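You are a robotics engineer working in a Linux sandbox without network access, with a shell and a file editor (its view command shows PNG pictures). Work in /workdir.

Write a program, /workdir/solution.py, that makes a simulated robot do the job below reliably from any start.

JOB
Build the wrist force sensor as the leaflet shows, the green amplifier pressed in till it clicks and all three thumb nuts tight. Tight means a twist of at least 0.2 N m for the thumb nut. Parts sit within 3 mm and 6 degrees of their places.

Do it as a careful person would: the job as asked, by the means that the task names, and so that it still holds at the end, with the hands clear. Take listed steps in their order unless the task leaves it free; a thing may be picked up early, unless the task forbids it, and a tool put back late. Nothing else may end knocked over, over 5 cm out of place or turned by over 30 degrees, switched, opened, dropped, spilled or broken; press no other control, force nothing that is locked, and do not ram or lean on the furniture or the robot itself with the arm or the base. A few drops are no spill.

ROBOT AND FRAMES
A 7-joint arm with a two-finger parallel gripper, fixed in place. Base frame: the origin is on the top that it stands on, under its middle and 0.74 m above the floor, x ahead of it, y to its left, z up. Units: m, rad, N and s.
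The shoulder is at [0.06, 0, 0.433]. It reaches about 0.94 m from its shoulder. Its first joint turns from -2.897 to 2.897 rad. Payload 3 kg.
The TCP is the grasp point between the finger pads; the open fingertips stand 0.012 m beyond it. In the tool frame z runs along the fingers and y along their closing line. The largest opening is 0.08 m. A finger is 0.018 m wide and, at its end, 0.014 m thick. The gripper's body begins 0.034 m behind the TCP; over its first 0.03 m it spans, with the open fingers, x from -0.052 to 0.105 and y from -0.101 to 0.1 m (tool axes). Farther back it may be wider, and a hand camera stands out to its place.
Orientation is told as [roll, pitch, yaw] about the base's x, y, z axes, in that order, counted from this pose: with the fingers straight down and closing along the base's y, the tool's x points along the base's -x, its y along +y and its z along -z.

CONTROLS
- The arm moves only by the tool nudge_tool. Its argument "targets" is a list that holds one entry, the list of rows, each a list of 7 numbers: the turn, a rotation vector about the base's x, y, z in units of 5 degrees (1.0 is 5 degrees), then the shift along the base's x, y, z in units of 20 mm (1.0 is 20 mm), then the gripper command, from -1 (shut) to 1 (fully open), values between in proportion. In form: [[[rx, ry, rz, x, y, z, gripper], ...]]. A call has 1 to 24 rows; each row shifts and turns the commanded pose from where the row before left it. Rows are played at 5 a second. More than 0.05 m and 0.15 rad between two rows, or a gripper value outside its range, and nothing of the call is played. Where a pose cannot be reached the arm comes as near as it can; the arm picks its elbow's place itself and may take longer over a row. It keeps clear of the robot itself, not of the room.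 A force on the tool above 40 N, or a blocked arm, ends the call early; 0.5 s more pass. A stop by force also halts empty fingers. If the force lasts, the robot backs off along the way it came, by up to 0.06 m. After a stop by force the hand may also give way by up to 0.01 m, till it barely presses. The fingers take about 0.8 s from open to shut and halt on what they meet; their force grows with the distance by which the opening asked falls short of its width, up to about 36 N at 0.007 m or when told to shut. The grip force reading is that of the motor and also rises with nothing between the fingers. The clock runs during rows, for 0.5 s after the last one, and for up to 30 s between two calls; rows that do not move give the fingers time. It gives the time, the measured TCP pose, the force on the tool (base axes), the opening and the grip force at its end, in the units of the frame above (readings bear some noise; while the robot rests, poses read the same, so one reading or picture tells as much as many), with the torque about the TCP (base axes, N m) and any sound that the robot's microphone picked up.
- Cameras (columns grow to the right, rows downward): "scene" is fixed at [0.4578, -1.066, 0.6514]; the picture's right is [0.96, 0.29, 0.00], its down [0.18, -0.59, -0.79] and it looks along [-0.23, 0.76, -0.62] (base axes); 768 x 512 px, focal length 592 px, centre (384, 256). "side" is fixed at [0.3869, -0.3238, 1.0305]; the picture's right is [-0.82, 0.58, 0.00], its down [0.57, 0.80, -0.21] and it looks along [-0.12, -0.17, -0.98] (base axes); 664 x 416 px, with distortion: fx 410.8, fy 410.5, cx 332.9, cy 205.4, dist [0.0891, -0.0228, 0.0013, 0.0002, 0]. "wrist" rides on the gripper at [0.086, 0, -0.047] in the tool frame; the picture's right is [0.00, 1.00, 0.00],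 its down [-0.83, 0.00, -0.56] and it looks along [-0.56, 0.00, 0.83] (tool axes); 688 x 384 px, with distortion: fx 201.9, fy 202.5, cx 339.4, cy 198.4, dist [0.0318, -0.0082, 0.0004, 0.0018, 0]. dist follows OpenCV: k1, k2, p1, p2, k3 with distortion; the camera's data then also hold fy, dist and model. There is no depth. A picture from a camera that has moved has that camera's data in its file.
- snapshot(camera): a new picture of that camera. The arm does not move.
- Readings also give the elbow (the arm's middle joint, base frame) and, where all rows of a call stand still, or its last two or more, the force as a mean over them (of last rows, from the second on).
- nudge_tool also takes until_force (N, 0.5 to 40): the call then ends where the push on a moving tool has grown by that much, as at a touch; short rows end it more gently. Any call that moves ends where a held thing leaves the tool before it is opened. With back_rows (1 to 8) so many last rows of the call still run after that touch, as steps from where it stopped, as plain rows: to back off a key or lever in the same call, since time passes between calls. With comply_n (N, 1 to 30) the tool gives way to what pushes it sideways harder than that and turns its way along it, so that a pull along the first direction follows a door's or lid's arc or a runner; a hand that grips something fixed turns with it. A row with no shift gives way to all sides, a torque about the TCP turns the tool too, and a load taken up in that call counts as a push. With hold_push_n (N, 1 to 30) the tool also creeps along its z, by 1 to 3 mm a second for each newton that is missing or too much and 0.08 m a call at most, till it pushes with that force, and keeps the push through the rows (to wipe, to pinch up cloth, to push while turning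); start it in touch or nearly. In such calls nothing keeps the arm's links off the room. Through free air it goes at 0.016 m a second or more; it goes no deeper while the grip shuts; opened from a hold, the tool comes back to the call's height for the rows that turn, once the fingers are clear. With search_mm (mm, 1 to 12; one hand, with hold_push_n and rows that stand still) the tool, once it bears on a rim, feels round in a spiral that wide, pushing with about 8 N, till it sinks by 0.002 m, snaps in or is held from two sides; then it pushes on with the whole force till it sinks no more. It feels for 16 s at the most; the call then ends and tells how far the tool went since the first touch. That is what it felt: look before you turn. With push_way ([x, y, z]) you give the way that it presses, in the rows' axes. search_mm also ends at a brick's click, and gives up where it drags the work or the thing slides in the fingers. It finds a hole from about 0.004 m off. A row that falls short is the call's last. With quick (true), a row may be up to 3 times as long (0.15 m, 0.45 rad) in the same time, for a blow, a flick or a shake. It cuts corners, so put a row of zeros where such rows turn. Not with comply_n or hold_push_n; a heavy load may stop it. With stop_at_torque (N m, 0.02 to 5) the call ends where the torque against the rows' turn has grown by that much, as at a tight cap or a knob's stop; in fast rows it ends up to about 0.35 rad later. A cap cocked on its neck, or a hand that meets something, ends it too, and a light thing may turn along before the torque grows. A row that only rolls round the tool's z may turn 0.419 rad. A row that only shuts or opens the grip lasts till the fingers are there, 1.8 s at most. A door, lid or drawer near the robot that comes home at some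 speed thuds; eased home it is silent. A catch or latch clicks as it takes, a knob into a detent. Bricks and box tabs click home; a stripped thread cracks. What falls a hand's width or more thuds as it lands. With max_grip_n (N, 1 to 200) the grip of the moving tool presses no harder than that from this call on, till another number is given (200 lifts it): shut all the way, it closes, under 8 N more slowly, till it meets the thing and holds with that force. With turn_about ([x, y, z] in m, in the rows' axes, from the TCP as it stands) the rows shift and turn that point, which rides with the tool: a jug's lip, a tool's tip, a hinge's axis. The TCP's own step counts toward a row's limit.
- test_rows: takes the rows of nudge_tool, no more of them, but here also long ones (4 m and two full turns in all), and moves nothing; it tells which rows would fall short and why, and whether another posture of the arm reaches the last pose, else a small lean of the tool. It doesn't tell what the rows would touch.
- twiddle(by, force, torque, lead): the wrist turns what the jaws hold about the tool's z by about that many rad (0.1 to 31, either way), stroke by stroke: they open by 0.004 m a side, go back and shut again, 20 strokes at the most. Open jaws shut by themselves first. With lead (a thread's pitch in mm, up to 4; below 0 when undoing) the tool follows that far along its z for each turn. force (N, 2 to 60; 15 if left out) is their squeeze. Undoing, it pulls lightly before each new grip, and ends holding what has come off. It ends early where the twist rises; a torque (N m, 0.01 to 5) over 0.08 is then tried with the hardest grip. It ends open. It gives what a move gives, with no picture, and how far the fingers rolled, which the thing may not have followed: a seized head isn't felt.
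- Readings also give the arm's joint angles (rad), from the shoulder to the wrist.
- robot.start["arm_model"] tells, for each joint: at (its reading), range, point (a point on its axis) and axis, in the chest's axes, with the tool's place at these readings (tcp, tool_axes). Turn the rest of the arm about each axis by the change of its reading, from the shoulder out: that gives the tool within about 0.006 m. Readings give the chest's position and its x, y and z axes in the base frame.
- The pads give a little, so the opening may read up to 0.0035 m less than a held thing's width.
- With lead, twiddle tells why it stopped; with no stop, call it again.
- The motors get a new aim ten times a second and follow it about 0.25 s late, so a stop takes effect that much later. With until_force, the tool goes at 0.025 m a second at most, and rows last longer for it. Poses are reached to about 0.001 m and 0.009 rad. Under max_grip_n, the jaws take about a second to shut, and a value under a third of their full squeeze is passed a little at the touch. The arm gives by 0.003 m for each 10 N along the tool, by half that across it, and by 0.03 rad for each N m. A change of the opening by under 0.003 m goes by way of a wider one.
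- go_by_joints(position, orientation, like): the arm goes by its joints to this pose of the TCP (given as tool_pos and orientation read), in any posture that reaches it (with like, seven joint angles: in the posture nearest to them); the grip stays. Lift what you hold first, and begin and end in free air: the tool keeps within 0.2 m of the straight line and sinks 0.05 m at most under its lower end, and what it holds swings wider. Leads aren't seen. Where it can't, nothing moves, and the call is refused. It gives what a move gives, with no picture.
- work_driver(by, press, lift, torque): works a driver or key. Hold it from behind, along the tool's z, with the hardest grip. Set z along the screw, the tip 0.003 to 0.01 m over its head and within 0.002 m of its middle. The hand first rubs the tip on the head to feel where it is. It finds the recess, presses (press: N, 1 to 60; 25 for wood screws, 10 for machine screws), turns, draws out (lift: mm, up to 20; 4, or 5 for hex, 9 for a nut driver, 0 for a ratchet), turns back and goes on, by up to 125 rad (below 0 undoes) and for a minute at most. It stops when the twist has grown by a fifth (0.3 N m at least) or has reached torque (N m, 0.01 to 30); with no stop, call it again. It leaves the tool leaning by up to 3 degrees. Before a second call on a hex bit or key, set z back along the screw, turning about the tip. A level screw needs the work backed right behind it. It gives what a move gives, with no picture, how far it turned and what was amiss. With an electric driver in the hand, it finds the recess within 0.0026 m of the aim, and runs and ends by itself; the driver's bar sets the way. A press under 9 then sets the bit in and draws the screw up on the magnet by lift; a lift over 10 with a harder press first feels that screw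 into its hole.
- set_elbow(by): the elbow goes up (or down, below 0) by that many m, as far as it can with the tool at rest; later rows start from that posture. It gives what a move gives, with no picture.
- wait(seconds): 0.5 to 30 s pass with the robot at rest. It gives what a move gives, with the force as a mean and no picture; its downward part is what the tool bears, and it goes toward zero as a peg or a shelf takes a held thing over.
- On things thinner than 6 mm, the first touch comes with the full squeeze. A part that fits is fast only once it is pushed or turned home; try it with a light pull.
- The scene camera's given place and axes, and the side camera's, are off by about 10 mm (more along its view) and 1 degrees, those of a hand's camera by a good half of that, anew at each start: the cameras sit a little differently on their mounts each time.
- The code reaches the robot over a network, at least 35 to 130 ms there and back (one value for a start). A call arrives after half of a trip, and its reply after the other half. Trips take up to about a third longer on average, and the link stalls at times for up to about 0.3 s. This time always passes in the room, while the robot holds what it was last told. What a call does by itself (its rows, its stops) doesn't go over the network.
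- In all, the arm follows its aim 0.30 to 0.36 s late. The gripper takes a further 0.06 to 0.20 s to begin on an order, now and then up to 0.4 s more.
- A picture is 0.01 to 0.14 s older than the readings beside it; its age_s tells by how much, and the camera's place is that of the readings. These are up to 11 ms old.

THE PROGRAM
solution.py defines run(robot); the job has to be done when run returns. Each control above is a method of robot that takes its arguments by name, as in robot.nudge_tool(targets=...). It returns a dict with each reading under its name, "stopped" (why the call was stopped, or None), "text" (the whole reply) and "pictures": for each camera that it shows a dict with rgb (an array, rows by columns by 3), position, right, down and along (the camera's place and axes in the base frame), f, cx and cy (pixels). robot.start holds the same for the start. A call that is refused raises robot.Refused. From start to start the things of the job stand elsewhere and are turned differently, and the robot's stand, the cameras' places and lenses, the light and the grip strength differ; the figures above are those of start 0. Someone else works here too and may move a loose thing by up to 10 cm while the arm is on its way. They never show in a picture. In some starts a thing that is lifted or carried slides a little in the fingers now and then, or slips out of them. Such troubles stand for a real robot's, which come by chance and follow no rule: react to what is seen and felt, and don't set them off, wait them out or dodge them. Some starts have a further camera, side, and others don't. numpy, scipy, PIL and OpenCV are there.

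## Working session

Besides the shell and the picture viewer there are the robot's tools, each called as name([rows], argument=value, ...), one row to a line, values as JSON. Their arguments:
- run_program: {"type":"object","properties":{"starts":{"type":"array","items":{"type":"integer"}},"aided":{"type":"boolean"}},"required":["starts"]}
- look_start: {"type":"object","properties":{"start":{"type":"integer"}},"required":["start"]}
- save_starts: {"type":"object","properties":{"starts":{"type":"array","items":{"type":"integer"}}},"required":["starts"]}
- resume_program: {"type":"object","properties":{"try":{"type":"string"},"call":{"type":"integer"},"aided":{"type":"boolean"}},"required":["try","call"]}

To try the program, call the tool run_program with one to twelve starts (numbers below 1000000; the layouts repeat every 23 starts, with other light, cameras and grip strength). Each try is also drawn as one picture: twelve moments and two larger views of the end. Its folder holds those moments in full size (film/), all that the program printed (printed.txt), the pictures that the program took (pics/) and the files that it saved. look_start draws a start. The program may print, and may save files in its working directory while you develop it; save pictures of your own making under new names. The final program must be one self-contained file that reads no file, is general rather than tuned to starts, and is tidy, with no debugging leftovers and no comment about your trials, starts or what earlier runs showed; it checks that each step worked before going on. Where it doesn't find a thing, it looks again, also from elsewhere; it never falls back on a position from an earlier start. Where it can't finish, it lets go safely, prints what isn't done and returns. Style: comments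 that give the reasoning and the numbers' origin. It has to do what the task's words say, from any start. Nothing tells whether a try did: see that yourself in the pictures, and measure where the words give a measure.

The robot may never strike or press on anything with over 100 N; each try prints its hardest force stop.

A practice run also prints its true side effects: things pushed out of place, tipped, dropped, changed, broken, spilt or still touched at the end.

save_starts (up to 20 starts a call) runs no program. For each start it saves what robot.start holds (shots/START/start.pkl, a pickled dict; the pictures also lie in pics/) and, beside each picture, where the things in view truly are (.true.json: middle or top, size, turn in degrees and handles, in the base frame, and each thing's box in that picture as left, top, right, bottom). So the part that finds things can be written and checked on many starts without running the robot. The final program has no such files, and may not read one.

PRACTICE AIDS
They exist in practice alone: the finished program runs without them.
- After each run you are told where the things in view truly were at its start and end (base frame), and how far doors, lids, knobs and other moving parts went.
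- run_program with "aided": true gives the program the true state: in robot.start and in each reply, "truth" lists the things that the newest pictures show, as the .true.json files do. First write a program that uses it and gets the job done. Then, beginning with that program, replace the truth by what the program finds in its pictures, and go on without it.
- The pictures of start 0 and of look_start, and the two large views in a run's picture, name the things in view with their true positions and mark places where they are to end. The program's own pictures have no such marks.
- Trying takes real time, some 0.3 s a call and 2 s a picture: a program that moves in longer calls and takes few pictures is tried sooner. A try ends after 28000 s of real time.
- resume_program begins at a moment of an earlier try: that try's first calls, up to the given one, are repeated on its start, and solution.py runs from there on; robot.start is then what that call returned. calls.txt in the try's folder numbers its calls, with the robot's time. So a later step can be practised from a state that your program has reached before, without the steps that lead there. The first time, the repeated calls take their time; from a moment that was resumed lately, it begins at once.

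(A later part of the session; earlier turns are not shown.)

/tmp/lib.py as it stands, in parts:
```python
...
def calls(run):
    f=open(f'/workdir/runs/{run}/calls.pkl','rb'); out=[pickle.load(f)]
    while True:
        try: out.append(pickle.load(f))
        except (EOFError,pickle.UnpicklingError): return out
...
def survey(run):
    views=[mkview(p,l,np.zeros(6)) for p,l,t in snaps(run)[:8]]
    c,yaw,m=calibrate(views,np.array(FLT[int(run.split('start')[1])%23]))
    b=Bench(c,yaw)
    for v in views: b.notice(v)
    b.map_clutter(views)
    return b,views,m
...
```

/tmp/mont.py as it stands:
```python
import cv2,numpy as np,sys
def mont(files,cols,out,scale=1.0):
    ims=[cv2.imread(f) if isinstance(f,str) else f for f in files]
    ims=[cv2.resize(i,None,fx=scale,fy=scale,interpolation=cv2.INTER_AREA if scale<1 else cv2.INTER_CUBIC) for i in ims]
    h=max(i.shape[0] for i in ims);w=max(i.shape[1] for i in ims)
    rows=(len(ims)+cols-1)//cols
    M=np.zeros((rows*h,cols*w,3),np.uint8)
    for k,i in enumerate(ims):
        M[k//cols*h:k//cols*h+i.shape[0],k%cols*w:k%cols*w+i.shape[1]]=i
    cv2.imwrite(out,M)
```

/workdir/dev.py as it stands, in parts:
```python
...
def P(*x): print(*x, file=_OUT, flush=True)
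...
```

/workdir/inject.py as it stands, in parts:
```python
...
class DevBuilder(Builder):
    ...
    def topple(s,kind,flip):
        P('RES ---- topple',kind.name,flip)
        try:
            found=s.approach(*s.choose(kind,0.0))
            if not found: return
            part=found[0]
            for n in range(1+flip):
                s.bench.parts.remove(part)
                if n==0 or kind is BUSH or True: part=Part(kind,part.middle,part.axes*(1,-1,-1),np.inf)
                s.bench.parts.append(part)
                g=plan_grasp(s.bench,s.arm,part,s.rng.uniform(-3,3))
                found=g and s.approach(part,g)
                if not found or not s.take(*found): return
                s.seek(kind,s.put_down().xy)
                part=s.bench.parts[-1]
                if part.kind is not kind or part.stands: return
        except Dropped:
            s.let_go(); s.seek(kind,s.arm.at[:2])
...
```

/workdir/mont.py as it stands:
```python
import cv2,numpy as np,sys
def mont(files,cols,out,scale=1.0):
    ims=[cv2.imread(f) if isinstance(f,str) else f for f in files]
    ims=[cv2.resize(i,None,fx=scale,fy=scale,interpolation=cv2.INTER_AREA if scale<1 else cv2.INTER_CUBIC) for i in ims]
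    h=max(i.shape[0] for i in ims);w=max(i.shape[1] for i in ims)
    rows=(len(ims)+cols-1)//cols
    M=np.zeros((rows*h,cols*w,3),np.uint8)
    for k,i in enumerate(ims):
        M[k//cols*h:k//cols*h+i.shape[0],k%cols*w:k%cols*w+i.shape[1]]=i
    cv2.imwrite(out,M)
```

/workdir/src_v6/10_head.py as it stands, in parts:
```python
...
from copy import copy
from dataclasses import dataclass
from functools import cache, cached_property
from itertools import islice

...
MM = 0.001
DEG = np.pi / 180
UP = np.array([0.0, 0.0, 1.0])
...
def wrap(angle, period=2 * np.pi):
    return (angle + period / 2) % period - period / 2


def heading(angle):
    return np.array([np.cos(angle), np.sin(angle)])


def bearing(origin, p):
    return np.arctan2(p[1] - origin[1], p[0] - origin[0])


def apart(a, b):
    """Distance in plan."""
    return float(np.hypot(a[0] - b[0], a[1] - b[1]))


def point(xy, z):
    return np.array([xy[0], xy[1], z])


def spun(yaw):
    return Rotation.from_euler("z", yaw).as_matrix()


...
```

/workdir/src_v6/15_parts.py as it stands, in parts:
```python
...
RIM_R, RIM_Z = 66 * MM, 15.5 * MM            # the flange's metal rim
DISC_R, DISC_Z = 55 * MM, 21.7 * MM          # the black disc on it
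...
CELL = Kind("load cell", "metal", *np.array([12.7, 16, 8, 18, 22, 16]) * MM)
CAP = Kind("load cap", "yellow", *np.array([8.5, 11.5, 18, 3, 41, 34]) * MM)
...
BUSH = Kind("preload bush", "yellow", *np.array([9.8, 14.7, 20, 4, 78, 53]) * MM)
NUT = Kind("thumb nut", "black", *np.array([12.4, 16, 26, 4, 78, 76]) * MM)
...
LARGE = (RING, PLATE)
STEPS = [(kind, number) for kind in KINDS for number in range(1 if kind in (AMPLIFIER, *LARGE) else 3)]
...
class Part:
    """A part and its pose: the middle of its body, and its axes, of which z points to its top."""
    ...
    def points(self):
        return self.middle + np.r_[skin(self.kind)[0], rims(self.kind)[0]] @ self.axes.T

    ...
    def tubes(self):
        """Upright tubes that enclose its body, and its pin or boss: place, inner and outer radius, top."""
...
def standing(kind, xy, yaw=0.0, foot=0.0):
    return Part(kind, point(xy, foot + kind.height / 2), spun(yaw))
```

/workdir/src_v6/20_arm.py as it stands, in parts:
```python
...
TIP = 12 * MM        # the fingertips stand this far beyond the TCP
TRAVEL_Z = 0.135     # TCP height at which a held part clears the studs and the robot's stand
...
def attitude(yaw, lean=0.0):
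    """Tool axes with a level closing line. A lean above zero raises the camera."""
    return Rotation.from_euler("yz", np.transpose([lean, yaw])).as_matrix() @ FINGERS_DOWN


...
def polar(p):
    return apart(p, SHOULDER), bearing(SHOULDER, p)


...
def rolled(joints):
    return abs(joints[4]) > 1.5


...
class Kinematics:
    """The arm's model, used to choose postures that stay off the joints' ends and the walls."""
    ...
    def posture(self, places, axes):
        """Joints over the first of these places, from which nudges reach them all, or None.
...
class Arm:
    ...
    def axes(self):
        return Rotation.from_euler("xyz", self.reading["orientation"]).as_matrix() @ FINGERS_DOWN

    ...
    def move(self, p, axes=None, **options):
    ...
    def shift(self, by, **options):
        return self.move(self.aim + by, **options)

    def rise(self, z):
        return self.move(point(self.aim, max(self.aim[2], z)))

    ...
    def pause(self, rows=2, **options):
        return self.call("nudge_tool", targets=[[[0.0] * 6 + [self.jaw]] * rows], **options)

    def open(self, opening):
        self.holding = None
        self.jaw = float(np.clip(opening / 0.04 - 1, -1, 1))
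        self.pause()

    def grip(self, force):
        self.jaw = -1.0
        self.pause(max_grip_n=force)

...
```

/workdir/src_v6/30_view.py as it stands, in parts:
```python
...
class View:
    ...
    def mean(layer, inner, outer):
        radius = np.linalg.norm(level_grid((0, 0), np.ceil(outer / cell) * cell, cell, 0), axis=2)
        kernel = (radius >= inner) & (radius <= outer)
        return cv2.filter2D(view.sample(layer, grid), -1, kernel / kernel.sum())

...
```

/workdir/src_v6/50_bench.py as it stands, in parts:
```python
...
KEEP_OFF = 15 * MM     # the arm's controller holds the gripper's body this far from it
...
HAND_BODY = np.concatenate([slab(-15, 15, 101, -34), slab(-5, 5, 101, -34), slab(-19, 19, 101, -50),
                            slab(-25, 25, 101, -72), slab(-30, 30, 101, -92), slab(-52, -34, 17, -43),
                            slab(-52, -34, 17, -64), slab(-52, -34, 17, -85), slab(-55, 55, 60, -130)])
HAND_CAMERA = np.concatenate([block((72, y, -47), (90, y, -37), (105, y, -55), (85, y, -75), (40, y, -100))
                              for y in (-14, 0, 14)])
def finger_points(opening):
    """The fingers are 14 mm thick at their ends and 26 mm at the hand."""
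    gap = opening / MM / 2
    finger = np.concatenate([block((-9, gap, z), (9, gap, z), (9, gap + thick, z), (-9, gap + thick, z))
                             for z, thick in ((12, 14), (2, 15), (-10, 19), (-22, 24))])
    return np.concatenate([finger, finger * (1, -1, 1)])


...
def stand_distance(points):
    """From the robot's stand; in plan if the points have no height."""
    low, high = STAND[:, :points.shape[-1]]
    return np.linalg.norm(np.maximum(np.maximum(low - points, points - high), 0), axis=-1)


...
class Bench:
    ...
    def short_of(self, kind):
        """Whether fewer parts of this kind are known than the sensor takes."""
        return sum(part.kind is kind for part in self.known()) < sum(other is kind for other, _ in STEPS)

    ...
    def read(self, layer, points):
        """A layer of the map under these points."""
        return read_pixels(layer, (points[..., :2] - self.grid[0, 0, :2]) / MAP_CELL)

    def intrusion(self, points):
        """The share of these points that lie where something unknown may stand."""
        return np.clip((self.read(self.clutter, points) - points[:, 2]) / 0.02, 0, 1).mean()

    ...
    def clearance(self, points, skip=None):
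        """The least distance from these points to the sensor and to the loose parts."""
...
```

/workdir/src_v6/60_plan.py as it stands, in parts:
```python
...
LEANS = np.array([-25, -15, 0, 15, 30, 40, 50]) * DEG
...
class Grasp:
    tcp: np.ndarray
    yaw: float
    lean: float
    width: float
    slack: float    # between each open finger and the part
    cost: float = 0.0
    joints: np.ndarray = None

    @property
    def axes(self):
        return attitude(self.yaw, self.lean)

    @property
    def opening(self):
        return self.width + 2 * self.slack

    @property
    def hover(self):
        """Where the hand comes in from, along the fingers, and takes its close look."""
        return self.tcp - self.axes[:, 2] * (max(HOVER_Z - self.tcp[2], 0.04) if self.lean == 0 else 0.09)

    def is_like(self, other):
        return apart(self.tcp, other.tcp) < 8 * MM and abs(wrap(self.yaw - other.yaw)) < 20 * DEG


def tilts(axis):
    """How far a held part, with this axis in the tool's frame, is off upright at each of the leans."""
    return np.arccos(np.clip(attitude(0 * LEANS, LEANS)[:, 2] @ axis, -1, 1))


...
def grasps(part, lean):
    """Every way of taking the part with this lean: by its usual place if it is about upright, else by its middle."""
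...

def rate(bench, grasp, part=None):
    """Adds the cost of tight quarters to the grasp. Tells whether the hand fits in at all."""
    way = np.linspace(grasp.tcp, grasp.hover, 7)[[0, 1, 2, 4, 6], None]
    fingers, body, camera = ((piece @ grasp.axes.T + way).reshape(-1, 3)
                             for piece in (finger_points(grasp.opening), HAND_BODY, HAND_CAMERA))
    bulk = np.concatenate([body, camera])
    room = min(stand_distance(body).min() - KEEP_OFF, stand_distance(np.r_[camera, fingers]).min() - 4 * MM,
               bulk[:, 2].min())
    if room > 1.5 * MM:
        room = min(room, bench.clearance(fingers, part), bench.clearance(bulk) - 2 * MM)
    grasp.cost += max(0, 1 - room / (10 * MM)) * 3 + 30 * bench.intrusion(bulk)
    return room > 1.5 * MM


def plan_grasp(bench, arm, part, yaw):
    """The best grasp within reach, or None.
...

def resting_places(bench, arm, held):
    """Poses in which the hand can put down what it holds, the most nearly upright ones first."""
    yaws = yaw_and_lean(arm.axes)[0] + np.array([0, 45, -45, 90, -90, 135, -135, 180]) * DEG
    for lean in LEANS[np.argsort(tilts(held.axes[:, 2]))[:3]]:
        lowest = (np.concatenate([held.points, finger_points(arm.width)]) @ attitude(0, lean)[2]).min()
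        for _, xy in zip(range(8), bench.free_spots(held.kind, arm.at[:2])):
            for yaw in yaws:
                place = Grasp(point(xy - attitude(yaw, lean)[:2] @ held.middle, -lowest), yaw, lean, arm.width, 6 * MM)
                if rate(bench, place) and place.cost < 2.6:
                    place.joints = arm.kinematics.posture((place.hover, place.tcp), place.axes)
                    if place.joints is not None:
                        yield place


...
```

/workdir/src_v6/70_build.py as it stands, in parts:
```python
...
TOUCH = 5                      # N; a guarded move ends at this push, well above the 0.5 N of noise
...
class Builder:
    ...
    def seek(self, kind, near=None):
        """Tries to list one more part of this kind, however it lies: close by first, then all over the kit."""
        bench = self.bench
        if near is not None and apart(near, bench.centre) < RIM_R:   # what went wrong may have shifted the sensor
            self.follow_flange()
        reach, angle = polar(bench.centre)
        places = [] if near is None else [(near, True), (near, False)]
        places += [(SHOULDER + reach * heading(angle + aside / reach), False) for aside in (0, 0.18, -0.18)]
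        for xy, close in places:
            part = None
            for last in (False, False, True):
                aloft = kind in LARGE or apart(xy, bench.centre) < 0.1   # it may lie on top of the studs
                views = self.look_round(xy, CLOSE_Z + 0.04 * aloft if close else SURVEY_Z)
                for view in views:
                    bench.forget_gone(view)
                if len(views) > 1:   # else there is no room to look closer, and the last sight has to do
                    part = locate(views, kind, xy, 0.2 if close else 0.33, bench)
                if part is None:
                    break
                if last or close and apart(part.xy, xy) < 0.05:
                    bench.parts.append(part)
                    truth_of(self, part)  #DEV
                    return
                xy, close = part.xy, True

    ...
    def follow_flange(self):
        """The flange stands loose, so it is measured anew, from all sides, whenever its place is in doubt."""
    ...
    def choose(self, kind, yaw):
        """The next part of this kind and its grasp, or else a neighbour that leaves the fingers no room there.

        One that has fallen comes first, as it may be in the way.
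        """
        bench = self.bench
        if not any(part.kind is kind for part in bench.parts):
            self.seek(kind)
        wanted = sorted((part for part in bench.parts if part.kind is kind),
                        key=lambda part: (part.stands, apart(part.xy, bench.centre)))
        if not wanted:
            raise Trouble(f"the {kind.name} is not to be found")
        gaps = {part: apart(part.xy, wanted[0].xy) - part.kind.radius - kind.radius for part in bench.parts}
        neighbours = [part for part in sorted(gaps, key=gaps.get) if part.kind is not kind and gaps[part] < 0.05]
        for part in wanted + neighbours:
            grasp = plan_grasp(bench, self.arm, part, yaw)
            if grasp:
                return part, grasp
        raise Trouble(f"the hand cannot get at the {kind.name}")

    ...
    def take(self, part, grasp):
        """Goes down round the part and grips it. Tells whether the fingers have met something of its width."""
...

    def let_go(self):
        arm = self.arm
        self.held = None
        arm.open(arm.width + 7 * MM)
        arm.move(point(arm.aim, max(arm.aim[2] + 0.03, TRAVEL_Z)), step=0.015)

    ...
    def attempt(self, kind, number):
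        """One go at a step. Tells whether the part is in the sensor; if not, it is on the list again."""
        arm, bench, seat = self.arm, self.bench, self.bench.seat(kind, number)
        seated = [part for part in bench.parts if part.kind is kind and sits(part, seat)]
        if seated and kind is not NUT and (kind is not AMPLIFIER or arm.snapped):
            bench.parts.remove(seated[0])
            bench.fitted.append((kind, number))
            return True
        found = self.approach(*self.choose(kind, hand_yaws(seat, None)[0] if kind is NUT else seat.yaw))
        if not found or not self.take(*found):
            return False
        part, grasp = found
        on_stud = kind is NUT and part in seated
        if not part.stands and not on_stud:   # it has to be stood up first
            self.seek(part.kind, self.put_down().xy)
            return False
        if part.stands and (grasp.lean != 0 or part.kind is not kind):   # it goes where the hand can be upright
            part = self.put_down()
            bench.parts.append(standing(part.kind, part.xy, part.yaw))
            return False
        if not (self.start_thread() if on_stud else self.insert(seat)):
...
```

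View /workdir/v/a.png

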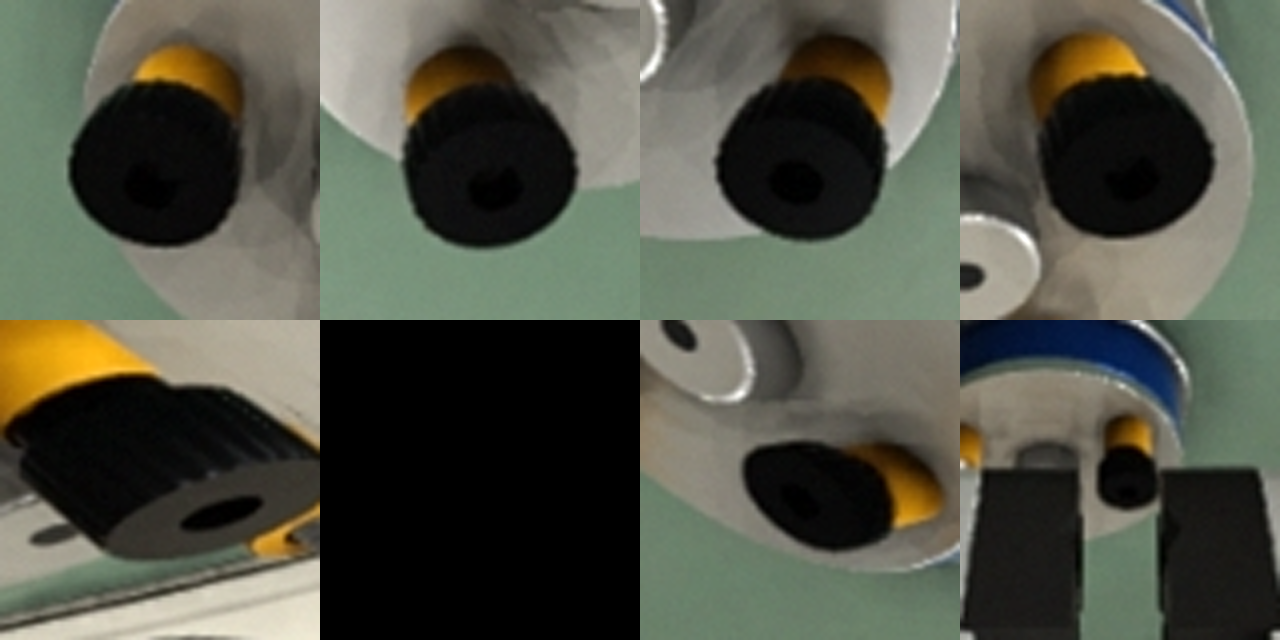

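```bash
cd /workdir; ls runs | grep -v '^028\|^029' | tr '\n' ' '; cat > t63.py <<'E'
from lib import *
import lib,collections
lib.P=lambda *a:None
rng=np.random.default_rng(int(sys.argv[1]))
class A: pass
def overlap(b,p):
    pts=p.points
    for xy,inner,outer,top in b.tubes(p)[2:]:
        r=np.hypot(*(pts[:,:2]-xy).T)
        if ((r<outer*(0.8 if outer>0.014 and outer<0.021 else 1))&(r>inner)&(pts[:,2]<top-1e-3)).any(): return True
    return False
for run in sys.argv[2:]:
    b,_,m=survey(run); st=calls(run)[0]; st=st if isinstance(st,dict) else st[-1]
    arm=A(); arm.kinematics=Kinematics(st); arm.kinematics.open_side=polar(b.centre)[1]; arm.aim=point(b.centre,0.14)
    allparts=list(b.parts); res=collections.defaultdict(list)
    for name,kind,step,z0 in (('cell pocket',CELL,2,None),('cell side',CELL,2,DISC_Z),('cap side',CAP,5,DISC_Z),('cap up',CAP,5,DISC_Z),('bush side',BUSH,10,0.053),('bush up',BUSH,10,0.053),('nut side',NUT,13,0.053),('nut up',NUT,13,0.053)):
        b.fitted=list(STEPS[:step]); left={k for k,_ in STEPS[step:]}
        b.parts=[p for p in allparts if p.kind in left and p.kind is not kind]
        seat=b.seat(*STEPS[step]); n=0
        for _ in range(3000):
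            yaw=rng.uniform(-np.pi,np.pi)
            if z0 is None:
                ax=spun(yaw)@Rotation.from_euler('y',62*DEG).as_matrix(); p=Part(kind,point(seat.xy+0.003*heading(yaw),0.031),ax)
            else:
                up='up' in name
                ax=spun(yaw)@Rotation.from_euler('y',0 if up else 90*DEG).as_matrix(); xy=seat.xy+rng.normal(0,0.02,2)
                if apart(xy,b.centre)>DISC_R-0.003: continue
                p=Part(kind,point(xy,z0+(kind.height/2 if up else kind.radius)),ax)
                if overlap(b,p): continue
            b.parts.append(p); g=plan_grasp(b,arm,p,0.0)
            geo=g is not None or any(rate(b,x,p) for lean in LEANS for x in grasps(p,lean))
            b.parts.remove(p); res[name].append('.' if g else 'k' if geo else 'G'); n+=1
            if n>=12: break
    print(run,b.centre.round(3),{k:''.join(sorted(v)) for k,v in res.items()},flush=True)
E
python t63.py 0 031_start10 031_start9 > e0.txt & python t63.py 1 030_start2 031_start22 > e1.txt; wait; cat e0.txt e1.txt
```

```text
003_start1 004_start0 005_start0 006_start0 007_start0 008_start0 009_start19 010_start19 011_start8 012_start1 012_start14 012_start19 012_start21 012_start4 012_start6 013_start8 014_start31 015_start0 015_start1 015_start10 015_start11 015_start12 015_start13 015_start3 015_start4 015_start5 015_start7 015_start8 015_start9 016_start1 016_start10 016_start12 016_start3 016_start4 016_start5 016_start8 016_start9 017_start0 017_start1 017_start13 017_start14 017_start19 017_start3 017_start4 017_start9 018_start18 018_start2 018_start21 018_start22 019_start22 020_start14 020_start16 020_start18 020_start19 020_start21 020_start22 021_start16 022_start16 023_start16 024_start16 025_start46 025_start47 025_start49 025_start51 025_start53 025_start56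 025_start61 025_start66 026_start71 026_start73 026_start75 026_start77 026_start78 026_start80 026_start81 026_start82 026_start83 026_start86 026_start88 026_start89 027_start111 027_start112 027_start19 027_start20 027_start7 027_start89 030_start0 030_start13 030_start18 030_start2 030_start4 030_start7 031_start10 031_start16 031_start21 031_start22 031_start4 031_start9 031_start10 [ 0.235 -0.395] {'cell pocket': '..GGGGGGkkkk', 'cell side': '.....GGGGGkk', 'cap side': '.GGGGGGGGGGG', 'cap up': '...GGGGGGGGG', 'bush side': '......GGGGGG', 'bush up': '..........GG', 'nut side': '......GGGGGk', 'nut up': '........GGkk'}
031_start9 [ 0.355 -0.284] {'cell pocket': '..GGGGGGGGkk', 'cell side': '......GGGGGG', 'cap side': 'GGGGGGGGGGGG', 'cap up': 'GGGGGGGGGGGk', 'bush side': '.......GGGGG', 'bush up': '............', 'nut side': '........GGGk', 'nut up': '......GGGGGG'}
030_start2 [0.396 0.235] {'cell pocket': '.GGGGGGGGGkk', 'cell side': '.......GGGGk', 'cap side': '.GGGGGGGGGGG', 'cap up': '.GGGGGGGGGGk', 'bush side': '......GGGGGk', 'bush up': '...........G', 'nut side': '......GGGGGG', 'nut up': '.....GGGGGGk'}
031_start22 [ 0.186 -0.395] {'cell pocket': 'GGGGGGGGkkkk', 'cell side': '.GGGGGGGGkkk', 'cap side': 'GGGGGGGGGGGG', 'cap up': '..GGGGGGGGGG', 'bush side': '......GGGGGk', 'bush up': '...........G', 'nut side': '.....GGGGGGk', 'nut up': '.....GGGGGGk'}
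```

```bash
cd /workdir; cat slipstat.py | head -60; cat dev.py | head -70; sed -n 1,12p runs/028_start230/calls.txt | cut -c1-250
```

```text
import sys,re,glob,numpy as np
for f in sorted(glob.glob(f'/workdir/runs/{sys.argv[1]}_*/out.txt')):
    L=[l.strip() for l in open(f) if l.startswith('RES')]; n=0; ref={}
    print('==',f.split('/')[-2])
    for l in L:
        if 'DROP' in l or 'LANDED' in l or 'moved' in l or 'unseen' in l: print('  ',n,l[4:]); continue
        m=re.search(r'rel \[(.*?)\] tilt (\S+) yaw (\S+) w (\S+) ff (\S+)',l); v=np.array(m[1].split(),float)
        if 'gripped' in l: prev=(v,float(m[2]),float(m[3]))
        else:
            n+=1
            if np.abs(v-prev[0]).max()>1.6 or abs(float(m[2])-prev[1])>2 or abs(float(m[3])-prev[2])>4: print('  ',n,prev,l[4:120])
    print('   picks',n)


# ---- DEV
import pickle as _pk, time as _time
_T0 = _time.time()
_OUT = open('out.txt', 'w')
def P(*x): print(*x, file=_OUT, flush=True)
_STD = ('time','tool_pos','orientation','ft_force','torque','gripper_width','finger_force','joint angles','elbow','chest position','chest axes',"joints allow a turn about the tool's z of",'stops so far','mean force')
class _Rec:
    def __init__(s, robot): s._r = robot; s.start = robot.start; s.Refused = robot.Refused; s.log = []; s.f = open('calls.pkl', 'wb'); _pk.dump(robot.start, s.f); s.n = 0
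    def __getattr__(s, name):
        fn = getattr(s._r, name)
        def call(**kw):
            s.n += 1
            try: r = fn(**kw)
            except s.Refused as e:
                P(' #%d' % s.n, name, 'REFUSED', e); _pk.dump((name, kw, e.args), s.f); raise
            _pk.dump((name, kw, r), s.f); s.f.flush()
            if name == 'snapshot': s.last_snap = r
            if r.get('time', 0) > CAPTIME: raise RuntimeError('dev time cap')
            if 'tool_pos' in r:
                ex = [l for l in r['text'].split('\n') if l.split(':')[0] not in _STD and 'changed by as much' not in l]
                P(' #%d' % s.n, name[:5], r['time'], '(%d)' % (_time.time() - _T0), np.round(np.array(r['tool_pos']) * 1000, 1).tolist(), np.round(np.degrees(r['orientation']), 1).tolist(), 'F', r.get('mean force', r['ft_force']), 'w', round(r['gripper_width'] * 1000, 1), 'q', np.round(r['joint angles'], 1).tolist(), 'STOP' if r['stopped'] else '', *ex)
            elif name != 'snapshot': P(' #%d' % s.n, name, r['text'])
            else: P(' #%d' % s.n, 'snap', kw['camera'])
            return r
        return call

NAMES={'amplifier module':AMPLIFIER,'load cell':CELL,'load cap':CAP,'housing ring':RING,'tool plate':PLATE,'preload bush':BUSH,'thumb nut':NUT}
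def things(r):
    T=r.get('truth') or []
    return T['things'] if isinstance(T,dict) else T
def truth_of(B, part):
    c=[t for t in things(B.robot.last_snap) if NAMES.get(t['name']) is part.kind]
    if c:
        t=min(c,key=lambda t:np.linalg.norm(np.array(t['centre'])-part.middle)); P('RES truth',t['centre'],'tilt',t['tilt'],'yaw',t['yaw'],'found',np.round(part.middle,4),round(part.tilt/DEG))
def nut_yaws(B):
    T=things(B.arm.reading); out=[]
    for n in range(3):
        c=[t['yaw'] for t in T if t['name']=='thumb nut' and apart(t['centre'],B.bench.seat(NUT,n).xy)<0.015]
        out.append(c[0] if c else None)
    return out,[(t['centre'][:2],t['yaw']) for t in T if t['name']=='sensor flange']
def twist_check(B):
    if (NUT,2) not in B.bench.fitted or not TWISTCHECK: return
    a=B.arm
    for n in range(3):
        seat=B.bench.seat(NUT,n); ax=attitude(polar(seat.xy)[1]+1); tcp=point(seat.xy,NUT_HOME+NUT.grip+TIP); up=point(tcp,TRAVEL_Z)
        a.open(0.034); B.travel(up,ax,a.kinematics.posture((up,tcp),ax)); a.move(tcp,step=0.005,until_force=TOUCH); a.grip(FIRM); out=[]
        for _ in range(12):
            a.roll(0.02,0.02); out.append(a.reading['torque'][2])
            if abs(a.reading['torque'][2])>0.36: break
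        P('RES static twist',n,out); a.open(0.034); a.rise(TRAVEL_Z)
TWISTCHECK=False
CAPTIME=4500
1 1.1 s nudge_tool
2 5.5 s go_by_joints
3 6.6 s wait
4 6.7 s snapshot
5 9.5 s go_by_joints
6 10.6 s wait
7 10.7 s snapshot
8 14.0 s go_by_joints
9 15.1 s wait
10 15.2 s snapshot
11 18.6 s go_by_joints
12 19.7 s wait
```

```bash
cd /workdir; cat > t64.py <<'E'
import glob,re,numpy as np
tot=0;real=0
for f in sorted(glob.glob('runs/0[12]*/out.txt')+glob.glob('runs/03*/out.txt')):
    L=open(f).read().split('\n'); c=None; grip=None; n=0
    for i,l in enumerate(L):
        if l.startswith('RES flange'):
            c=np.array(re.search(r'\[(.*?)\]',l)[1].split(),float)
        if l.startswith('RES grip'): grip=(i,l); n+=1
        if 'left the tool' in l and grip:
            m=re.match(r' #(\d+) (\S+) (\S+) \(\d+\) \[(.*?)\]',l); p=np.array(m[4].split(','),float)
            prev=[x for x in L[grip[0]-3:i] if x.startswith(' #') and 'snap' not in x]
            k=[x for x in L[grip[0]:i] if x.startswith(' #')]
            t0=float([x for x in L[:grip[0]] if x.startswith(' #') and '(' in x][-1].split()[2])
            tr=[x for x in L[i:i+90] if x.startswith('RES truth')]
            print(f.split('/')[1],grip[1][9:22],'call+%d'%(len(k)+1),'dt %.1f'%(float(m[3])-t0),'z %.0f'%p[2],'d %.0f'%(np.hypot(*(p[:2]-c)) if c is not None else -1),tr[0][9:60] if tr else '');real+=1
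    tot+=n
print(real,tot)
E
python t64.py
```

```text
016_start10 ed200 load ca call+27 dt 42.0 z 50 d -1 
016_start12 ed200 load ce call+2 dt 3.6 z 65 d -1 
017_start13 load cap 17.5 call+1 dt 2.4 z 51 d 161  [0.169, -0.245, 0.006] tilt 0 yaw -131.0 found [ 0
017_start13 housing ring  call+2 dt 5.0 z 123 d 26  [0.295, -0.503, 0.023] tilt 8 yaw -77.0 found [ 0.
017_start13 thumb nut 25. call+189 dt 277.4 z 101 d 42  [0.278, -0.394, 0.076] tilt 0 yaw 19.0 found [ 0.2
017_start3 thumb nut 25. call+186 dt 301.5 z 101 d 44 
017_start3 thumb nut 25. call+241 dt 346.8 z 102 d 44 
017_start3 thumb nut 25. call+1 dt 1.7 z 104 d 47  [0.425, -0.238, 0.008] tilt 0 yaw -18.0 found [ 0.
017_start4 amplifier 21. call+3 dt 11.1 z 51 d 347  [0.663, -0.15, 0.008] tilt 0 yaw 22.0 found [ 0.66
020_start14 thumb nut 25. call+2 dt 3.1 z 103 d 42  [0.278, -0.393, 0.076] tilt 0 yaw -79.0 found [ 0.
020_start14 thumb nut 25. call+2 dt 2.4 z 112 d 45  [0.279, -0.391, 0.076] tilt 0 yaw -77.0 found [ 0.
020_start14 thumb nut 25. call+2 dt 2.9 z 99 d 45  [0.279, -0.391, 0.076] tilt 0 yaw -75.0 found [ 0.
020_start14 thumb nut 25. call+2 dt 4.4 z 106 d 43  [0.279, -0.389, 0.076] tilt 0 yaw -75.0 found [ 0.
020_start14 thumb nut 25. call+2 dt 2.8 z 101 d 44  [0.279, -0.389, 0.076] tilt 0 yaw -74.0 found [ 0.
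020_start14 thumb nut 25. call+2 dt 3.5 z 105 d 42  [0.279, -0.387, 0.076] tilt 0 yaw -73.0 found [ 0.
020_start19 load cell 7.0 call+1 dt 2.6 z 66 d 125  [0.447, 0.126, 0.013] tilt 0 yaw 11.0 found [0.446
020_start22 load cap 17.1 call+1 dt 3.1 z 51 d 146  [0.084, -0.289, 0.006] tilt 0 yaw -15.0 found [ 0.
025_start47 load cap 17.0 call+1 dt 2.9 z 51 d 309  [0.32, -0.101, 0.006] tilt 0 yaw 136.0 found [ 0.3
025_start49 load cap 17.2 call+5 dt 6.3 z 133 d 347  [0.332, -0.036, 0.006] tilt 0 yaw -99.0 found [ 0.
025_start49 thumb nut 25. call+3 dt 7.9 z 56 d 99  [0.335, -0.312, 0.008] tilt 0 yaw 144.0 found [ 0.
025_start51 preload bush  call+3 dt 5.4 z 53 d 114  [0.336, -0.25, 0.008] tilt 0 yaw -179.0 found [ 0.
026_start75 load cap 17.3 call+2 dt 6.4 z 50 d 123  [0.283, 0.324, 0.006] tilt 0 yaw 101.0 found [0.28
026_start75 thumb nut 25. call+1 dt 2.3 z 47 d 118  [0.289, 0.131, 0.008] tilt 0 yaw -145.0 found [0.2
026_start81 load cell 7.4 call+3 dt 5.7 z 66 d 97  [0.131, -0.394, 0.013] tilt 0 yaw -133.0 found [ 0
026_start88 thumb nut 25. call+3 dt 8.5 z 54 d 113  [0.364, 0.134, 0.013] tilt 90 yaw -38.0 found [0.3
026_start88 thumb nut 16. call+3 dt 6.0 z 55 d 109  [0.375, 0.123, 0.013] tilt 90 yaw -71.0 found [0.3
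026_start88 thumb nut 24. call+1 dt 2.5 z 52 d 227  [0.171, 0.265, 0.008] tilt 0 yaw 134.0 found [0.17
026_start89 thumb nut 25. call+12 dt 20.9 z 130 d 43  [0.28, -0.392, 0.083] tilt 0 yaw 111.0 found [ 0.2
026_start89 thumb nut 25. call+3 dt 3.9 z 88 d 97  [0.3, -0.399, 0.083] tilt 0 yaw 59.0 found [ 0.300
026_start89 thumb nut 25. call+2 dt 2.9 z 72 d 105  [0.308, -0.403, 0.083] tilt 0 yaw 18.0 found [ 0.3
029_start230 load cell 7.1 call+4 dt 12.6 z 66 d 38  [0.148, -0.396, 0.013] tilt 0 yaw 166.0 found [ 0.
029_start237 thumb nut 25. call+1 dt 2.2 z 45 d 141  [0.281, -0.261, 0.008] tilt 0 yaw -145.0 found [ 0
030_start13 load cap 17.1 call+2 dt 5.9 z 135 d 233  [0.388, -0.221, 0.006] tilt 0 yaw 18.0 found [ 0.3
030_start4 load cell 24. call+3 dt 10.1 z 61 d 266  [0.584, -0.256, 0.011] tilt 137 yaw -156.0 found [
031_start10 load cell 6.9 call+9 dt 32.9 z 63 d 220  [0.344, -0.245, 0.013] tilt 0 yaw 17.0 found [ 0.3
031_start10 load cell 7.0 call+1 dt 2.1 z 57 d 185  [0.342, -0.245, 0.013] tilt 0 yaw 15.0 found [ 0.3
031_start4 load cell 6.3 call+3 dt 5.8 z 67 d 159  [0.554, -0.208, 0.013] tilt 0 yaw -48.0 found [ 0.
031_start4 load cap 17.1 call+5 dt 18.8 z 52 d 288  [0.649, -0.346, 0.006] tilt 0 yaw -124.0 found [ 0
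031_start4 preload bush  call+4 dt 13.2 z 56 d 175  [0.258, -0.377, 0.009] tilt 90 yaw 6.0 found [ 0.2
39 1072
```

```bash
cd /workdir; python - <<'E'
f='src/60_plan.py'; s=open(f).read()
s=s.replace('''    joints: np.ndarray = None

''','''    joints: np.ndarray = None
    stroke: np.ndarray = None   # if given, the fingers do not grip, but bear on the part and draw it this way

''')
s=s.replace('''def resting_places(bench, arm, held):''','''def plan_rake(bench, arm, part):
    """The best way of drawing a part off the sensor, with the shut fingertips on its top, or None."""
    outward, length = bearing(bench.centre, part.xy), RIM_R + part.kind.radius - apart(part.xy, bench.centre)
    if part.kind in LARGE or length < part.kind.radius:
        return None
    heights = part.points[:, 2]
    top, upper = part.points[heights > heights.max() - MM].mean(0), part.points[heights > part.middle[2]]
    shares, options = np.linspace(0.1, 1, 6)[:, None, None], []
    for aside in np.array([0, 25, -25, 50, -50]) * DEG:
        way = point(heading(outward + aside), 0)
        stroke = way * length / np.cos(aside / 2) ** 2
        room = bench.clearance((upper + shares * stroke).reshape(-1, 3), part)
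        for yaw, offset in product(outward + np.arange(0, 360, 30) * DEG, (0, 6 * MM)):
            rake = Grasp(top + offset * way + TIP * UP, yaw, 0, 0, 0, abs(aside) + 5 * (room < MM), stroke=stroke)
            end = replace(rake, tcp=rake.tcp + stroke / 2)
            if rate(bench, rake, part) and rate(bench, end, part):
                rake.cost += 20 * sum(map(rake.is_like, bench.failed))
                options.append(rake)
    for rake in sorted(options, key=lambda rake: rake.cost):
        rake.joints = arm.kinematics.posture((rake.hover, rake.tcp, rake.tcp + rake.stroke), rake.axes)
        if rake.joints is not None:
            return rake
    return None


def resting_places(bench, arm, held):''')
open(f,'w').write(s)
f='src/10_head.py'; s=open(f).read()
s=s.replace("from dataclasses import dataclass","from dataclasses import dataclass, replace").replace("from itertools import islice","from itertools import islice, product")
open(f,'w').write(s)
f='src/70_build.py'; s=open(f).read()
s=s.replace("grasp = plan_grasp(bench, self.arm, part, yaw)\n","grasp = plan_grasp(bench, self.arm, part, yaw) or plan_rake(bench, self.arm, part)\n")
s=s.replace('''    def let_go(self):''','''    def rake(self, part, rake):
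        """Draws a part off the sensor and finds it again. The push is light, so that the sensor stays put."""
        arm = self.arm
        self.bench.parts.remove(part)
        self.bench.failed.append(rake)
        if arm.move(rake.tcp + 3 * MM * UP, step=0.005, until_force=TOUCH):
            arm.pause(8, hold_push_n=3)
            P('RES rake', np.round((arm.at - rake.tcp) * 1000, 1), arm.force)  #DEV
            arm.shift(rake.stroke, step=0.003, hold_push_n=3, until_force=TOUCH)
            P('RES raked', np.round(rake.stroke * 1000), np.round((arm.at - rake.tcp) * 1000, 1), arm.force, arm.reading['stopped'])  #DEV
        arm.rise(TRAVEL_Z)
        self.seek(part.kind, part.xy)

    def let_go(self):''')
s=s.replace('''        if not found or not self.take(*found):
            return False
        part, grasp = found
''','''        if not found:
            return False
        part, grasp = found
        if grasp.stroke is not None:
            self.rake(part, grasp)
            return False
        if not self.take(part, grasp):
            return False
''')
s=s.replace('''            self.follow_flange()
            self.seek(kind, part.xy)
            return False
''','''            self.follow_flange()
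            # Another one may have fallen into the seat, or lain there and been pushed.
            bench.parts = [other for other in bench.parts if other.kind is not kind or apart(other.xy, seat.xy) > 0.03]
            self.seek(kind, part.xy)
            if bench.short_of(kind):
                self.seek(kind, seat.xy)
            return False
''')
open(f,'w').write(s)
E
sed -i 's/b.parts.remove(p); res\[name\].append(.\.. if g else .k. if geo else .G.)/t0=time.time(); r=g or plan_rake(b,arm,p); T.append(time.time()-t0); b.parts.remove(p); res[name].append("." if g else "r" if r else "X")/; s/^class A: pass/class A: pass\nT=[]/; s/geo=g is not None.*/pass/' t63.py; echo 'print(max(T))' >> t63.py
python t63.py 0 031_start10 031_start9 > e0.txt & python t63.py 1 030_start2 031_start22 > e1.txt; wait; cat e0.txt e1.txt
```

```text
031_start10 [ 0.235 -0.395] {'cell pocket': '..rrrrrrrrrr', 'cell side': '.....rrrrrrr', 'cap side': '.XXrrrrrrrrr', 'cap up': '...XXXXXXXXX', 'bush side': '......rrrrrr', 'bush up': '..........rr', 'nut side': '......rrrrrr', 'nut up': '........rrrr'}
031_start9 [ 0.355 -0.284] {'cell pocket': '..rrrrrrrrrr', 'cell side': '......rrrrrr', 'cap side': 'Xrrrrrrrrrrr', 'cap up': 'XXXXXXXXXXXr', 'bush side': '.......rrrrr', 'bush up': '............', 'nut side': '........rrrr', 'nut up': '......rrrrrr'}
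5.726150751113892
030_start2 [0.396 0.235] {'cell pocket': '.rrrrrrrrrrr', 'cell side': '.......rrrrr', 'cap side': '.Xrrrrrrrrrr', 'cap up': '.XXXXXXXXXrr', 'bush side': '......rrrrrr', 'bush up': '...........r', 'nut side': '......rrrrrr', 'nut up': '.....rrrrrrr'}
031_start22 [ 0.186 -0.395] {'cell pocket': 'rrrrrrrrrrrr', 'cell side': '.rrrrrrrrrrr', 'cap side': 'XXXrrrrrrrrr', 'cap up': '..XXXXXXXXXX', 'bush side': '......rrrrrr', 'bush up': '...........r', 'nut side': '.....rrrrrrr', 'nut up': '.....rrrrrrr'}
5.3620688915252686
```

```bash
cd /workdir; diff -r src_v6 src | head -120; cat > t65.py <<'E'
from lib import *
import lib
lib.P=lambda *a:None
b,_,m=survey('031_start10'); b.fitted=list(STEPS[:5]); b.parts=[]
for r,a in ((0.045,25),(0.04,22),(0.048,20),(0.033,22),(0.05,30)):
    p=standing(CAP,b.centre+r*heading(b.yaw+(120+a)*DEG),0,DISC_Z); b.parts=[p]
    out=bearing(b.centre,p.xy); top=point(p.xy,DISC_Z+CAP.height)
    print(r,a,'gap',round(b.clearance(p.points[p.points[:,2]>0.029],p)*1000,1))
    for off in (0,6,12):
        row=[]
        for yaw in np.arange(0,180,30):
            g=Grasp(top+off*MM*point(heading(out),0)+TIP*UP,out+yaw*DEG,0,0,0)
            f,bo,ca=(piece@g.axes.T+g.tcp for piece in (finger_points(0),HAND_BODY,HAND_CAMERA))
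            row.append((round(b.clearance(f,p)*1000,1),round(b.clearance(np.r_[bo,ca])*1000-2,1)))
        print('  ',off,[(float(x),float(y)) for x,y in row])
E
python t65.py
```

```text
diff -r src_v6/10_head.py src/10_head.py
10c10
< from dataclasses import dataclass
---
> from dataclasses import dataclass, replace
12c12
< from itertools import islice
---
> from itertools import islice, product
diff -r src_v6/45_stray.py src/45_stray.py
107c107
<             axes = Rotation.from_rotvec(random.normal(0, 0.15, (300, 3)))
---
>             axes = Rotation.from_rotvec(random.normal(0, 0.25, (600, 3)))
112,115c112,116
<             depth = -(matrices[:, 2] @ rims(kind)[0].T).min(1)
<             aside = np.linalg.norm(middles[:, :2] - bench.centre, axis=1)
<             aloft = np.maximum(middles[:, 2], depth + bench.deck * (aside < DISC_R))
<             middles[:, 2] = np.where(aside < RIM_R + 0.7 * kind.radius, aloft, depth)   # else it rests on the bench
---
>             edge = rims(kind)[0] @ matrices.transpose(0, 2, 1)
>             depth, offset = -edge[..., 2].min(1), middles[:, :2] - bench.centre
>             floor = bench.deck * (np.linalg.norm(edge[..., :2] + offset[:, None], axis=2) < DISC_R)
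>             aloft = np.maximum(middles[:, 2], (floor - edge[..., 2]).max(1))
>             middles[:, 2] = np.where(np.linalg.norm(offset, axis=1) < RIM_R + 0.7 * kind.radius, aloft, depth)
diff -r src_v6/60_plan.py src/60_plan.py
17a18
>     stroke: np.ndarray = None   # if given, the fingers do not grip, but bear on the part and draw it this way
110a112,136
> 
> 
> def plan_rake(bench, arm, part):
>     """The best way of drawing a part off the sensor, with the shut fingertips on its top, or None."""
>     outward, length = bearing(bench.centre, part.xy), RIM_R + part.kind.radius - apart(part.xy, bench.centre)
>     if part.kind in LARGE or length < part.kind.radius:
>         return None
>     heights = part.points[:, 2]
>     top, upper = part.points[heights > heights.max() - MM].mean(0), part.points[heights > part.middle[2]]
>     shares, options = np.linspace(0.1, 1, 6)[:, None, None], []
>     for aside in np.array([0, 25, -25, 50, -50]) * DEG:
>         way = point(heading(outward + aside), 0)
>         stroke = way * length / np.cos(aside / 2) ** 2
>         room = bench.clearance((upper + shares * stroke).reshape(-1, 3), part)
>         for yaw, offset in product(outward + np.arange(0, 360, 30) * DEG, (0, 6 * MM)):
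>             rake = Grasp(top + offset * way + TIP * UP, yaw, 0, 0, 0, abs(aside) + 5 * (room < MM), stroke=stroke)
>             end = replace(rake, tcp=rake.tcp + stroke / 2)
>             if rate(bench, rake, part) and rate(bench, end, part):
>                 rake.cost += 20 * sum(map(rake.is_like, bench.failed))
>                 options.append(rake)
>     for rake in sorted(options, key=lambda rake: rake.cost):
>         rake.joints = arm.kinematics.posture((rake.hover, rake.tcp, rake.tcp + rake.stroke), rake.axes)
>         if rake.joints is not None:
>             return rake
>     return None
diff -r src_v6/70_build.py src/70_build.py
165c165
<             grasp = plan_grasp(bench, self.arm, part, yaw)
---
>             grasp = plan_grasp(bench, self.arm, part, yaw) or plan_rake(bench, self.arm, part)
218a219,231
>     def rake(self, part, rake):
>         """Draws a part off the sensor and finds it again. The push is light, so that the sensor stays put."""
>         arm = self.arm
>         self.bench.parts.remove(part)
>         self.bench.failed.append(rake)
>         if arm.move(rake.tcp + 3 * MM * UP, step=0.005, until_force=TOUCH):
>             arm.pause(8, hold_push_n=3)
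>             P('RES rake', np.round((arm.at - rake.tcp) * 1000, 1), arm.force)  #DEV
>             arm.shift(rake.stroke, step=0.003, hold_push_n=3, until_force=TOUCH)
>             P('RES raked', np.round(rake.stroke * 1000), np.round((arm.at - rake.tcp) * 1000, 1), arm.force, arm.reading['stopped'])  #DEV
>         arm.rise(TRAVEL_Z)
>         self.seek(part.kind, part.xy)
> 
370c383
<         if not found or not self.take(*found):
---
>         if not found:
372a386,390
>         if grasp.stroke is not None:
>             self.rake(part, grasp)
>             return False
>         if not self.take(part, grasp):
>             return False
383a402,403
>             # Another one may have fallen into the seat, or lain there and been pushed.
>             bench.parts = [other for other in bench.parts if other.kind is not kind or apart(other.xy, seat.xy) > 0.03]
384a405,406
>             if bench.short_of(kind):
>                 self.seek(kind, seat.xy)
0.045 25 gap 4.7
   0 [(0.0, -0.8), (1.2, -0.8), (1.2, -0.8), (1.2, -0.8), (0.0, -0.8), (0.0, -0.8)]
   6 [(0.0, -0.8), (2.6, -0.3), (1.8, -0.8), (1.8, -0.8), (0.0, -0.4), (0.0, -0.8)]
   12 [(5.9, -0.7), (5.4, 4.6), (6.9, -0.8), (4.8, -0.7), (0.0, -0.8), (0.0, -0.8)]
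0.04 22 gap 3.3
   0 [(0.0, -0.8), (0.0, -0.7), (1.2, -0.8), (2.3, -0.8), (0.3, -0.8), (0.0, -0.8)]
   6 [(0.0, -0.8), (1.3, -0.8), (1.2, -0.8), (2.2, -0.8), (0.0, -0.8), (0.0, -0.8)]
   12 [(0.1, -0.8), (4.8, -0.8), (4.3, -0.8), (2.7, -0.8), (0.0, -0.8), (0.0, -0.8)]
0.048 20 gap 4.4
   0 [(0.0, -0.8), (1.6, -0.8), (2.4, -0.8), (1.5, -0.8), (0.0, -0.8), (0.0, -0.5)]
   6 [(1.5, -0.8), (6.8, -0.1), (6.7, -0.8), (1.4, -0.8), (0.0, -0.8), (0.0, -0.8)]
   12 [(7.5, 0.0), (10.6, 4.3), (9.8, -0.8), (1.6, -0.8), (0.0, -0.8), (0.0, -0.7)]
0.033 22 gap 2.4
   0 [(0.0, -0.8), (0.0, -0.8), (0.0, -0.8), (2.3, -0.8), (1.2, -0.8), (0.2, -0.8)]
   6 [(0.0, -0.5), (0.0, -0.8), (0.7, -0.8), (2.2, -0.8), (0.6, -0.8), (0.0, -0.8)]
   12 [(0.0, -0.8), (0.3, -0.8), (1.2, -0.8), (2.1, -0.8), (0.0, -0.8), (0.0, -0.8)]
0.05 30 gap 4.4
   0 [(1.0, -0.8), (1.2, 1.6), (1.2, -0.8), (1.2, 0.4), (0.0, -0.8), (0.0, -0.8)]
   6 [(2.6, -0.3), (1.8, 6.6), (3.2, -0.8), (1.5, 0.4), (0.0, -0.5), (0.7, -0.8)]
   12 [(8.1, 5.0), (5.7, 11.9), (8.1, -0.8), (5.5, 0.7), (5.0, -0.8), (3.5, -0.8)]
```

```bash
cd /workdir; python - <<'E'
f='src/60_plan.py'; s=open(f).read()
a=s.index("def rate(bench"); z=s.index("def resting_places")
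new='''def rakes(bench, part):
    """Every way of drawing a part off the sensor with the shut fingertips on its top."""
    outward, length = bearing(bench.centre, part.xy), RIM_R + part.kind.radius - apart(part.xy, bench.centre)
    if part.kind in LARGE or length < part.kind.radius:
        return
    heights = part.points[:, 2]
    top, upper = part.points[heights > heights.max() - MM].mean(0), part.points[heights > part.middle[2]]
    for aside in np.array([0, 25, -25, 50, -50]) * DEG:
        way = point(heading(outward + aside), 0)
        stroke = way * length / np.cos(aside / 2) ** 2
        barred = bench.clearance(np.concatenate([upper + shift for shift in np.linspace(0, stroke, 7)[1:]]), part) < MM
        for yaw, lean, ahead in product(outward + np.arange(0, 360, 30) * DEG, LEANS[:4], (0, 5 * MM)):
            tcp = top + ahead * way - attitude(yaw, lean) @ (-9 * MM * np.sign(lean), 0, TIP)   # their lowest edge
            yield Grasp(tcp, yaw, lean, 0, 0, abs(aside) + 2 * abs(lean) + 5 * barred, stroke=stroke)


def rate(bench, grasp, part=None):
    """Adds the cost of tight quarters to the grasp. Tells whether the hand fits in at all."""
    way = np.linspace(grasp.tcp, grasp.hover, 7)[[0, 1, 2, 4, 6]]
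    if grasp.stroke is not None:
        way = np.r_[way, grasp.tcp + np.outer((0.25, 0.5, 1), grasp.stroke)]
    fingers, body, camera = ((piece @ grasp.axes.T + way[:, None]).reshape(-1, 3)
                             for piece in (finger_points(grasp.opening), HAND_BODY, HAND_CAMERA))
    bulk = np.concatenate([body, camera])
    room = min(stand_distance(body).min() - KEEP_OFF, stand_distance(np.r_[camera, fingers]).min() - 4 * MM,
               bulk[:, 2].min())
    if room > 1.5 * MM:
        room = min(room, bench.clearance(fingers, part), bench.clearance(bulk) - 2 * MM)
    grasp.cost += max(0, 1 - room / (10 * MM)) * 3 + 30 * bench.intrusion(bulk)
    return room > 1.5 * MM


def cheapest(bench, arm, part, options):
    """The best of these grasps that fits in and is within reach, or None. One that has failed comes last."""
    for grasp in options:
        grasp.cost += 20 * sum(map(grasp.is_like, bench.failed))
    best = None
    for grasp in sorted(options, key=lambda grasp: grasp.cost):
        least = best.cost if best else np.inf
        if grasp.cost < least and rate(bench, grasp, part) and grasp.cost < least:
            grasp.joints = arm.kinematics.posture((grasp.hover, grasp.tcp), grasp.axes)
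            if grasp.joints is not None and grasp.cost + rolled(grasp.joints) < least:
                grasp.cost += rolled(grasp.joints)
                best = grasp
    return best


def plan_grasp(bench, arm, part, yaw):
    """The best grasp, or else a way to rake the part off the sensor, or None.

    A standing part is taken with the hand upright if that fits in, as it must else be set down and taken
    again. A fallen one is taken so that leaning the hand the other way will bring it most nearly upright.
    Of grasps that are much alike, that one wins which is nearest to this yaw and to where the hand is.
    """
    upright = part.stands or part.tilt < 3 * DEG
    options = [grasp for lean in LEANS for grasp in grasps(part, lean)]
    for grasp in options:
        grasp.cost += 0.1 * abs(wrap(grasp.yaw - yaw)) + 0.4 * (apart(grasp.hover, arm.aim) > 0.02) + abs(grasp.lean)
        grasp.cost += 5 * (grasp.lean != 0) if upright else 10 * tilts(grasp.axes.T @ part.axes[:, 2]).min()
    return cheapest(bench, arm, part, options) or cheapest(bench, arm, part, list(rakes(bench, part)))


'''
s=s[:a]+new+s[z:]
open(f,'w').write(s)
f='src/10_head.py'; s=open(f).read()
s=s.replace("from dataclasses import dataclass, replace","from dataclasses import dataclass")
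open(f,'w').write(s)
f='src/70_build.py'; s=open(f).read()
s=s.replace(" or plan_rake(bench, self.arm, part)","")
s=s.replace("arm.pause(8, hold_push_n=3)","arm.pause(8, **press)").replace("step=0.003, hold_push_n=3, until_force=TOUCH)","step=0.003, until_force=TOUCH, **press)")
s=s.replace('''        arm = self.arm
        self.bench.parts.remove(part)
        self.bench.failed.append(rake)
        if arm.move(rake.tcp + 3 * MM * UP, step=0.005, until_force=TOUCH):''','''        arm, press = self.arm, {"hold_push_n": 3, "push_way": [0, 0, -1]}
        self.bench.parts.remove(part)
        self.bench.failed.append(rake)
        if arm.move(rake.tcp - 3 * MM * rake.axes[:, 2], step=0.005, until_force=TOUCH):''')
open(f,'w').write(s)
E
python - <<'E'
import re
s=open('/workdir/t63.py').read()
s=re.sub(r'b.parts.append\(p\); g=plan_grasp\(b,arm,p,0.0\)','b.parts.append(p); t0=time.time(); g=plan_grasp(b,arm,p,0.0); T.append(time.time()-t0)',s)
s=re.sub(r't0=time.time\(\); r=g or plan_rake.*?"X"\)','b.parts.remove(p); res[name].append("X" if not g else "." if g.stroke is None else "r" if g.lean==0 else "l")',s)
open('/workdir/t63.py','w').write(s)
E
python -c "
from lib import *
for l in (-15,15):
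    A=attitude(0,l*DEG); print(l,[(x,(A@(x*MM,0,TIP))[2].round(4)) for x in (-9,9)])"
python t63.py 0 031_start10 031_start9 > e0.txt & python t63.py 1 030_start2 031_start22 > e1.txt; wait; cat e0.txt e1.txt
```

```text
-15 [(-9, np.float64(-0.0093)), (9, np.float64(-0.0139))]
15 [(-9, np.float64(-0.0139)), (9, np.float64(-0.0093))]
031_start10 [ 0.235 -0.395] {'cell pocket': '..rrrrrrrrrr', 'cell side': '.....rrrrrrr', 'cap side': '.XXXXrrrrrrr', 'cap up': '...XXXXXXXll', 'bush side': '......llrrrr', 'bush up': '..........ll', 'nut side': '......rrrrrr', 'nut up': '........lllr'}
031_start9 [ 0.355 -0.284] {'cell pocket': '..rrrrrrrrrr', 'cell side': '......rrrrrr', 'cap side': 'Xrrrrrrrrrrr', 'cap up': 'XXXXXXXXXXXl', 'bush side': '.......lrrrr', 'bush up': '............', 'nut side': '........lrrr', 'nut up': '......llllrr'}
13.407382011413574
030_start2 [0.396 0.235] {'cell pocket': '.rrrrrrrrrrr', 'cell side': '.......rrrrr', 'cap side': '.XXlrrrrrrrr', 'cap up': '.XXXXXXXXXlr', 'bush side': '......llllll', 'bush up': '...........l', 'nut side': '......rrrrrr', 'nut up': '.....llllrrr'}
031_start22 [ 0.186 -0.395] {'cell pocket': 'rrrrrrrrrrrr', 'cell side': '.rrrrrrrrrrr', 'cap side': 'XXXrrrrrrrrr', 'cap up': '..XXXXXXXXll', 'bush side': '......llllrr', 'bush up': '...........r', 'nut side': '.....lrrrrrr', 'nut up': '.....lllllrr'}
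12.269508361816406
```

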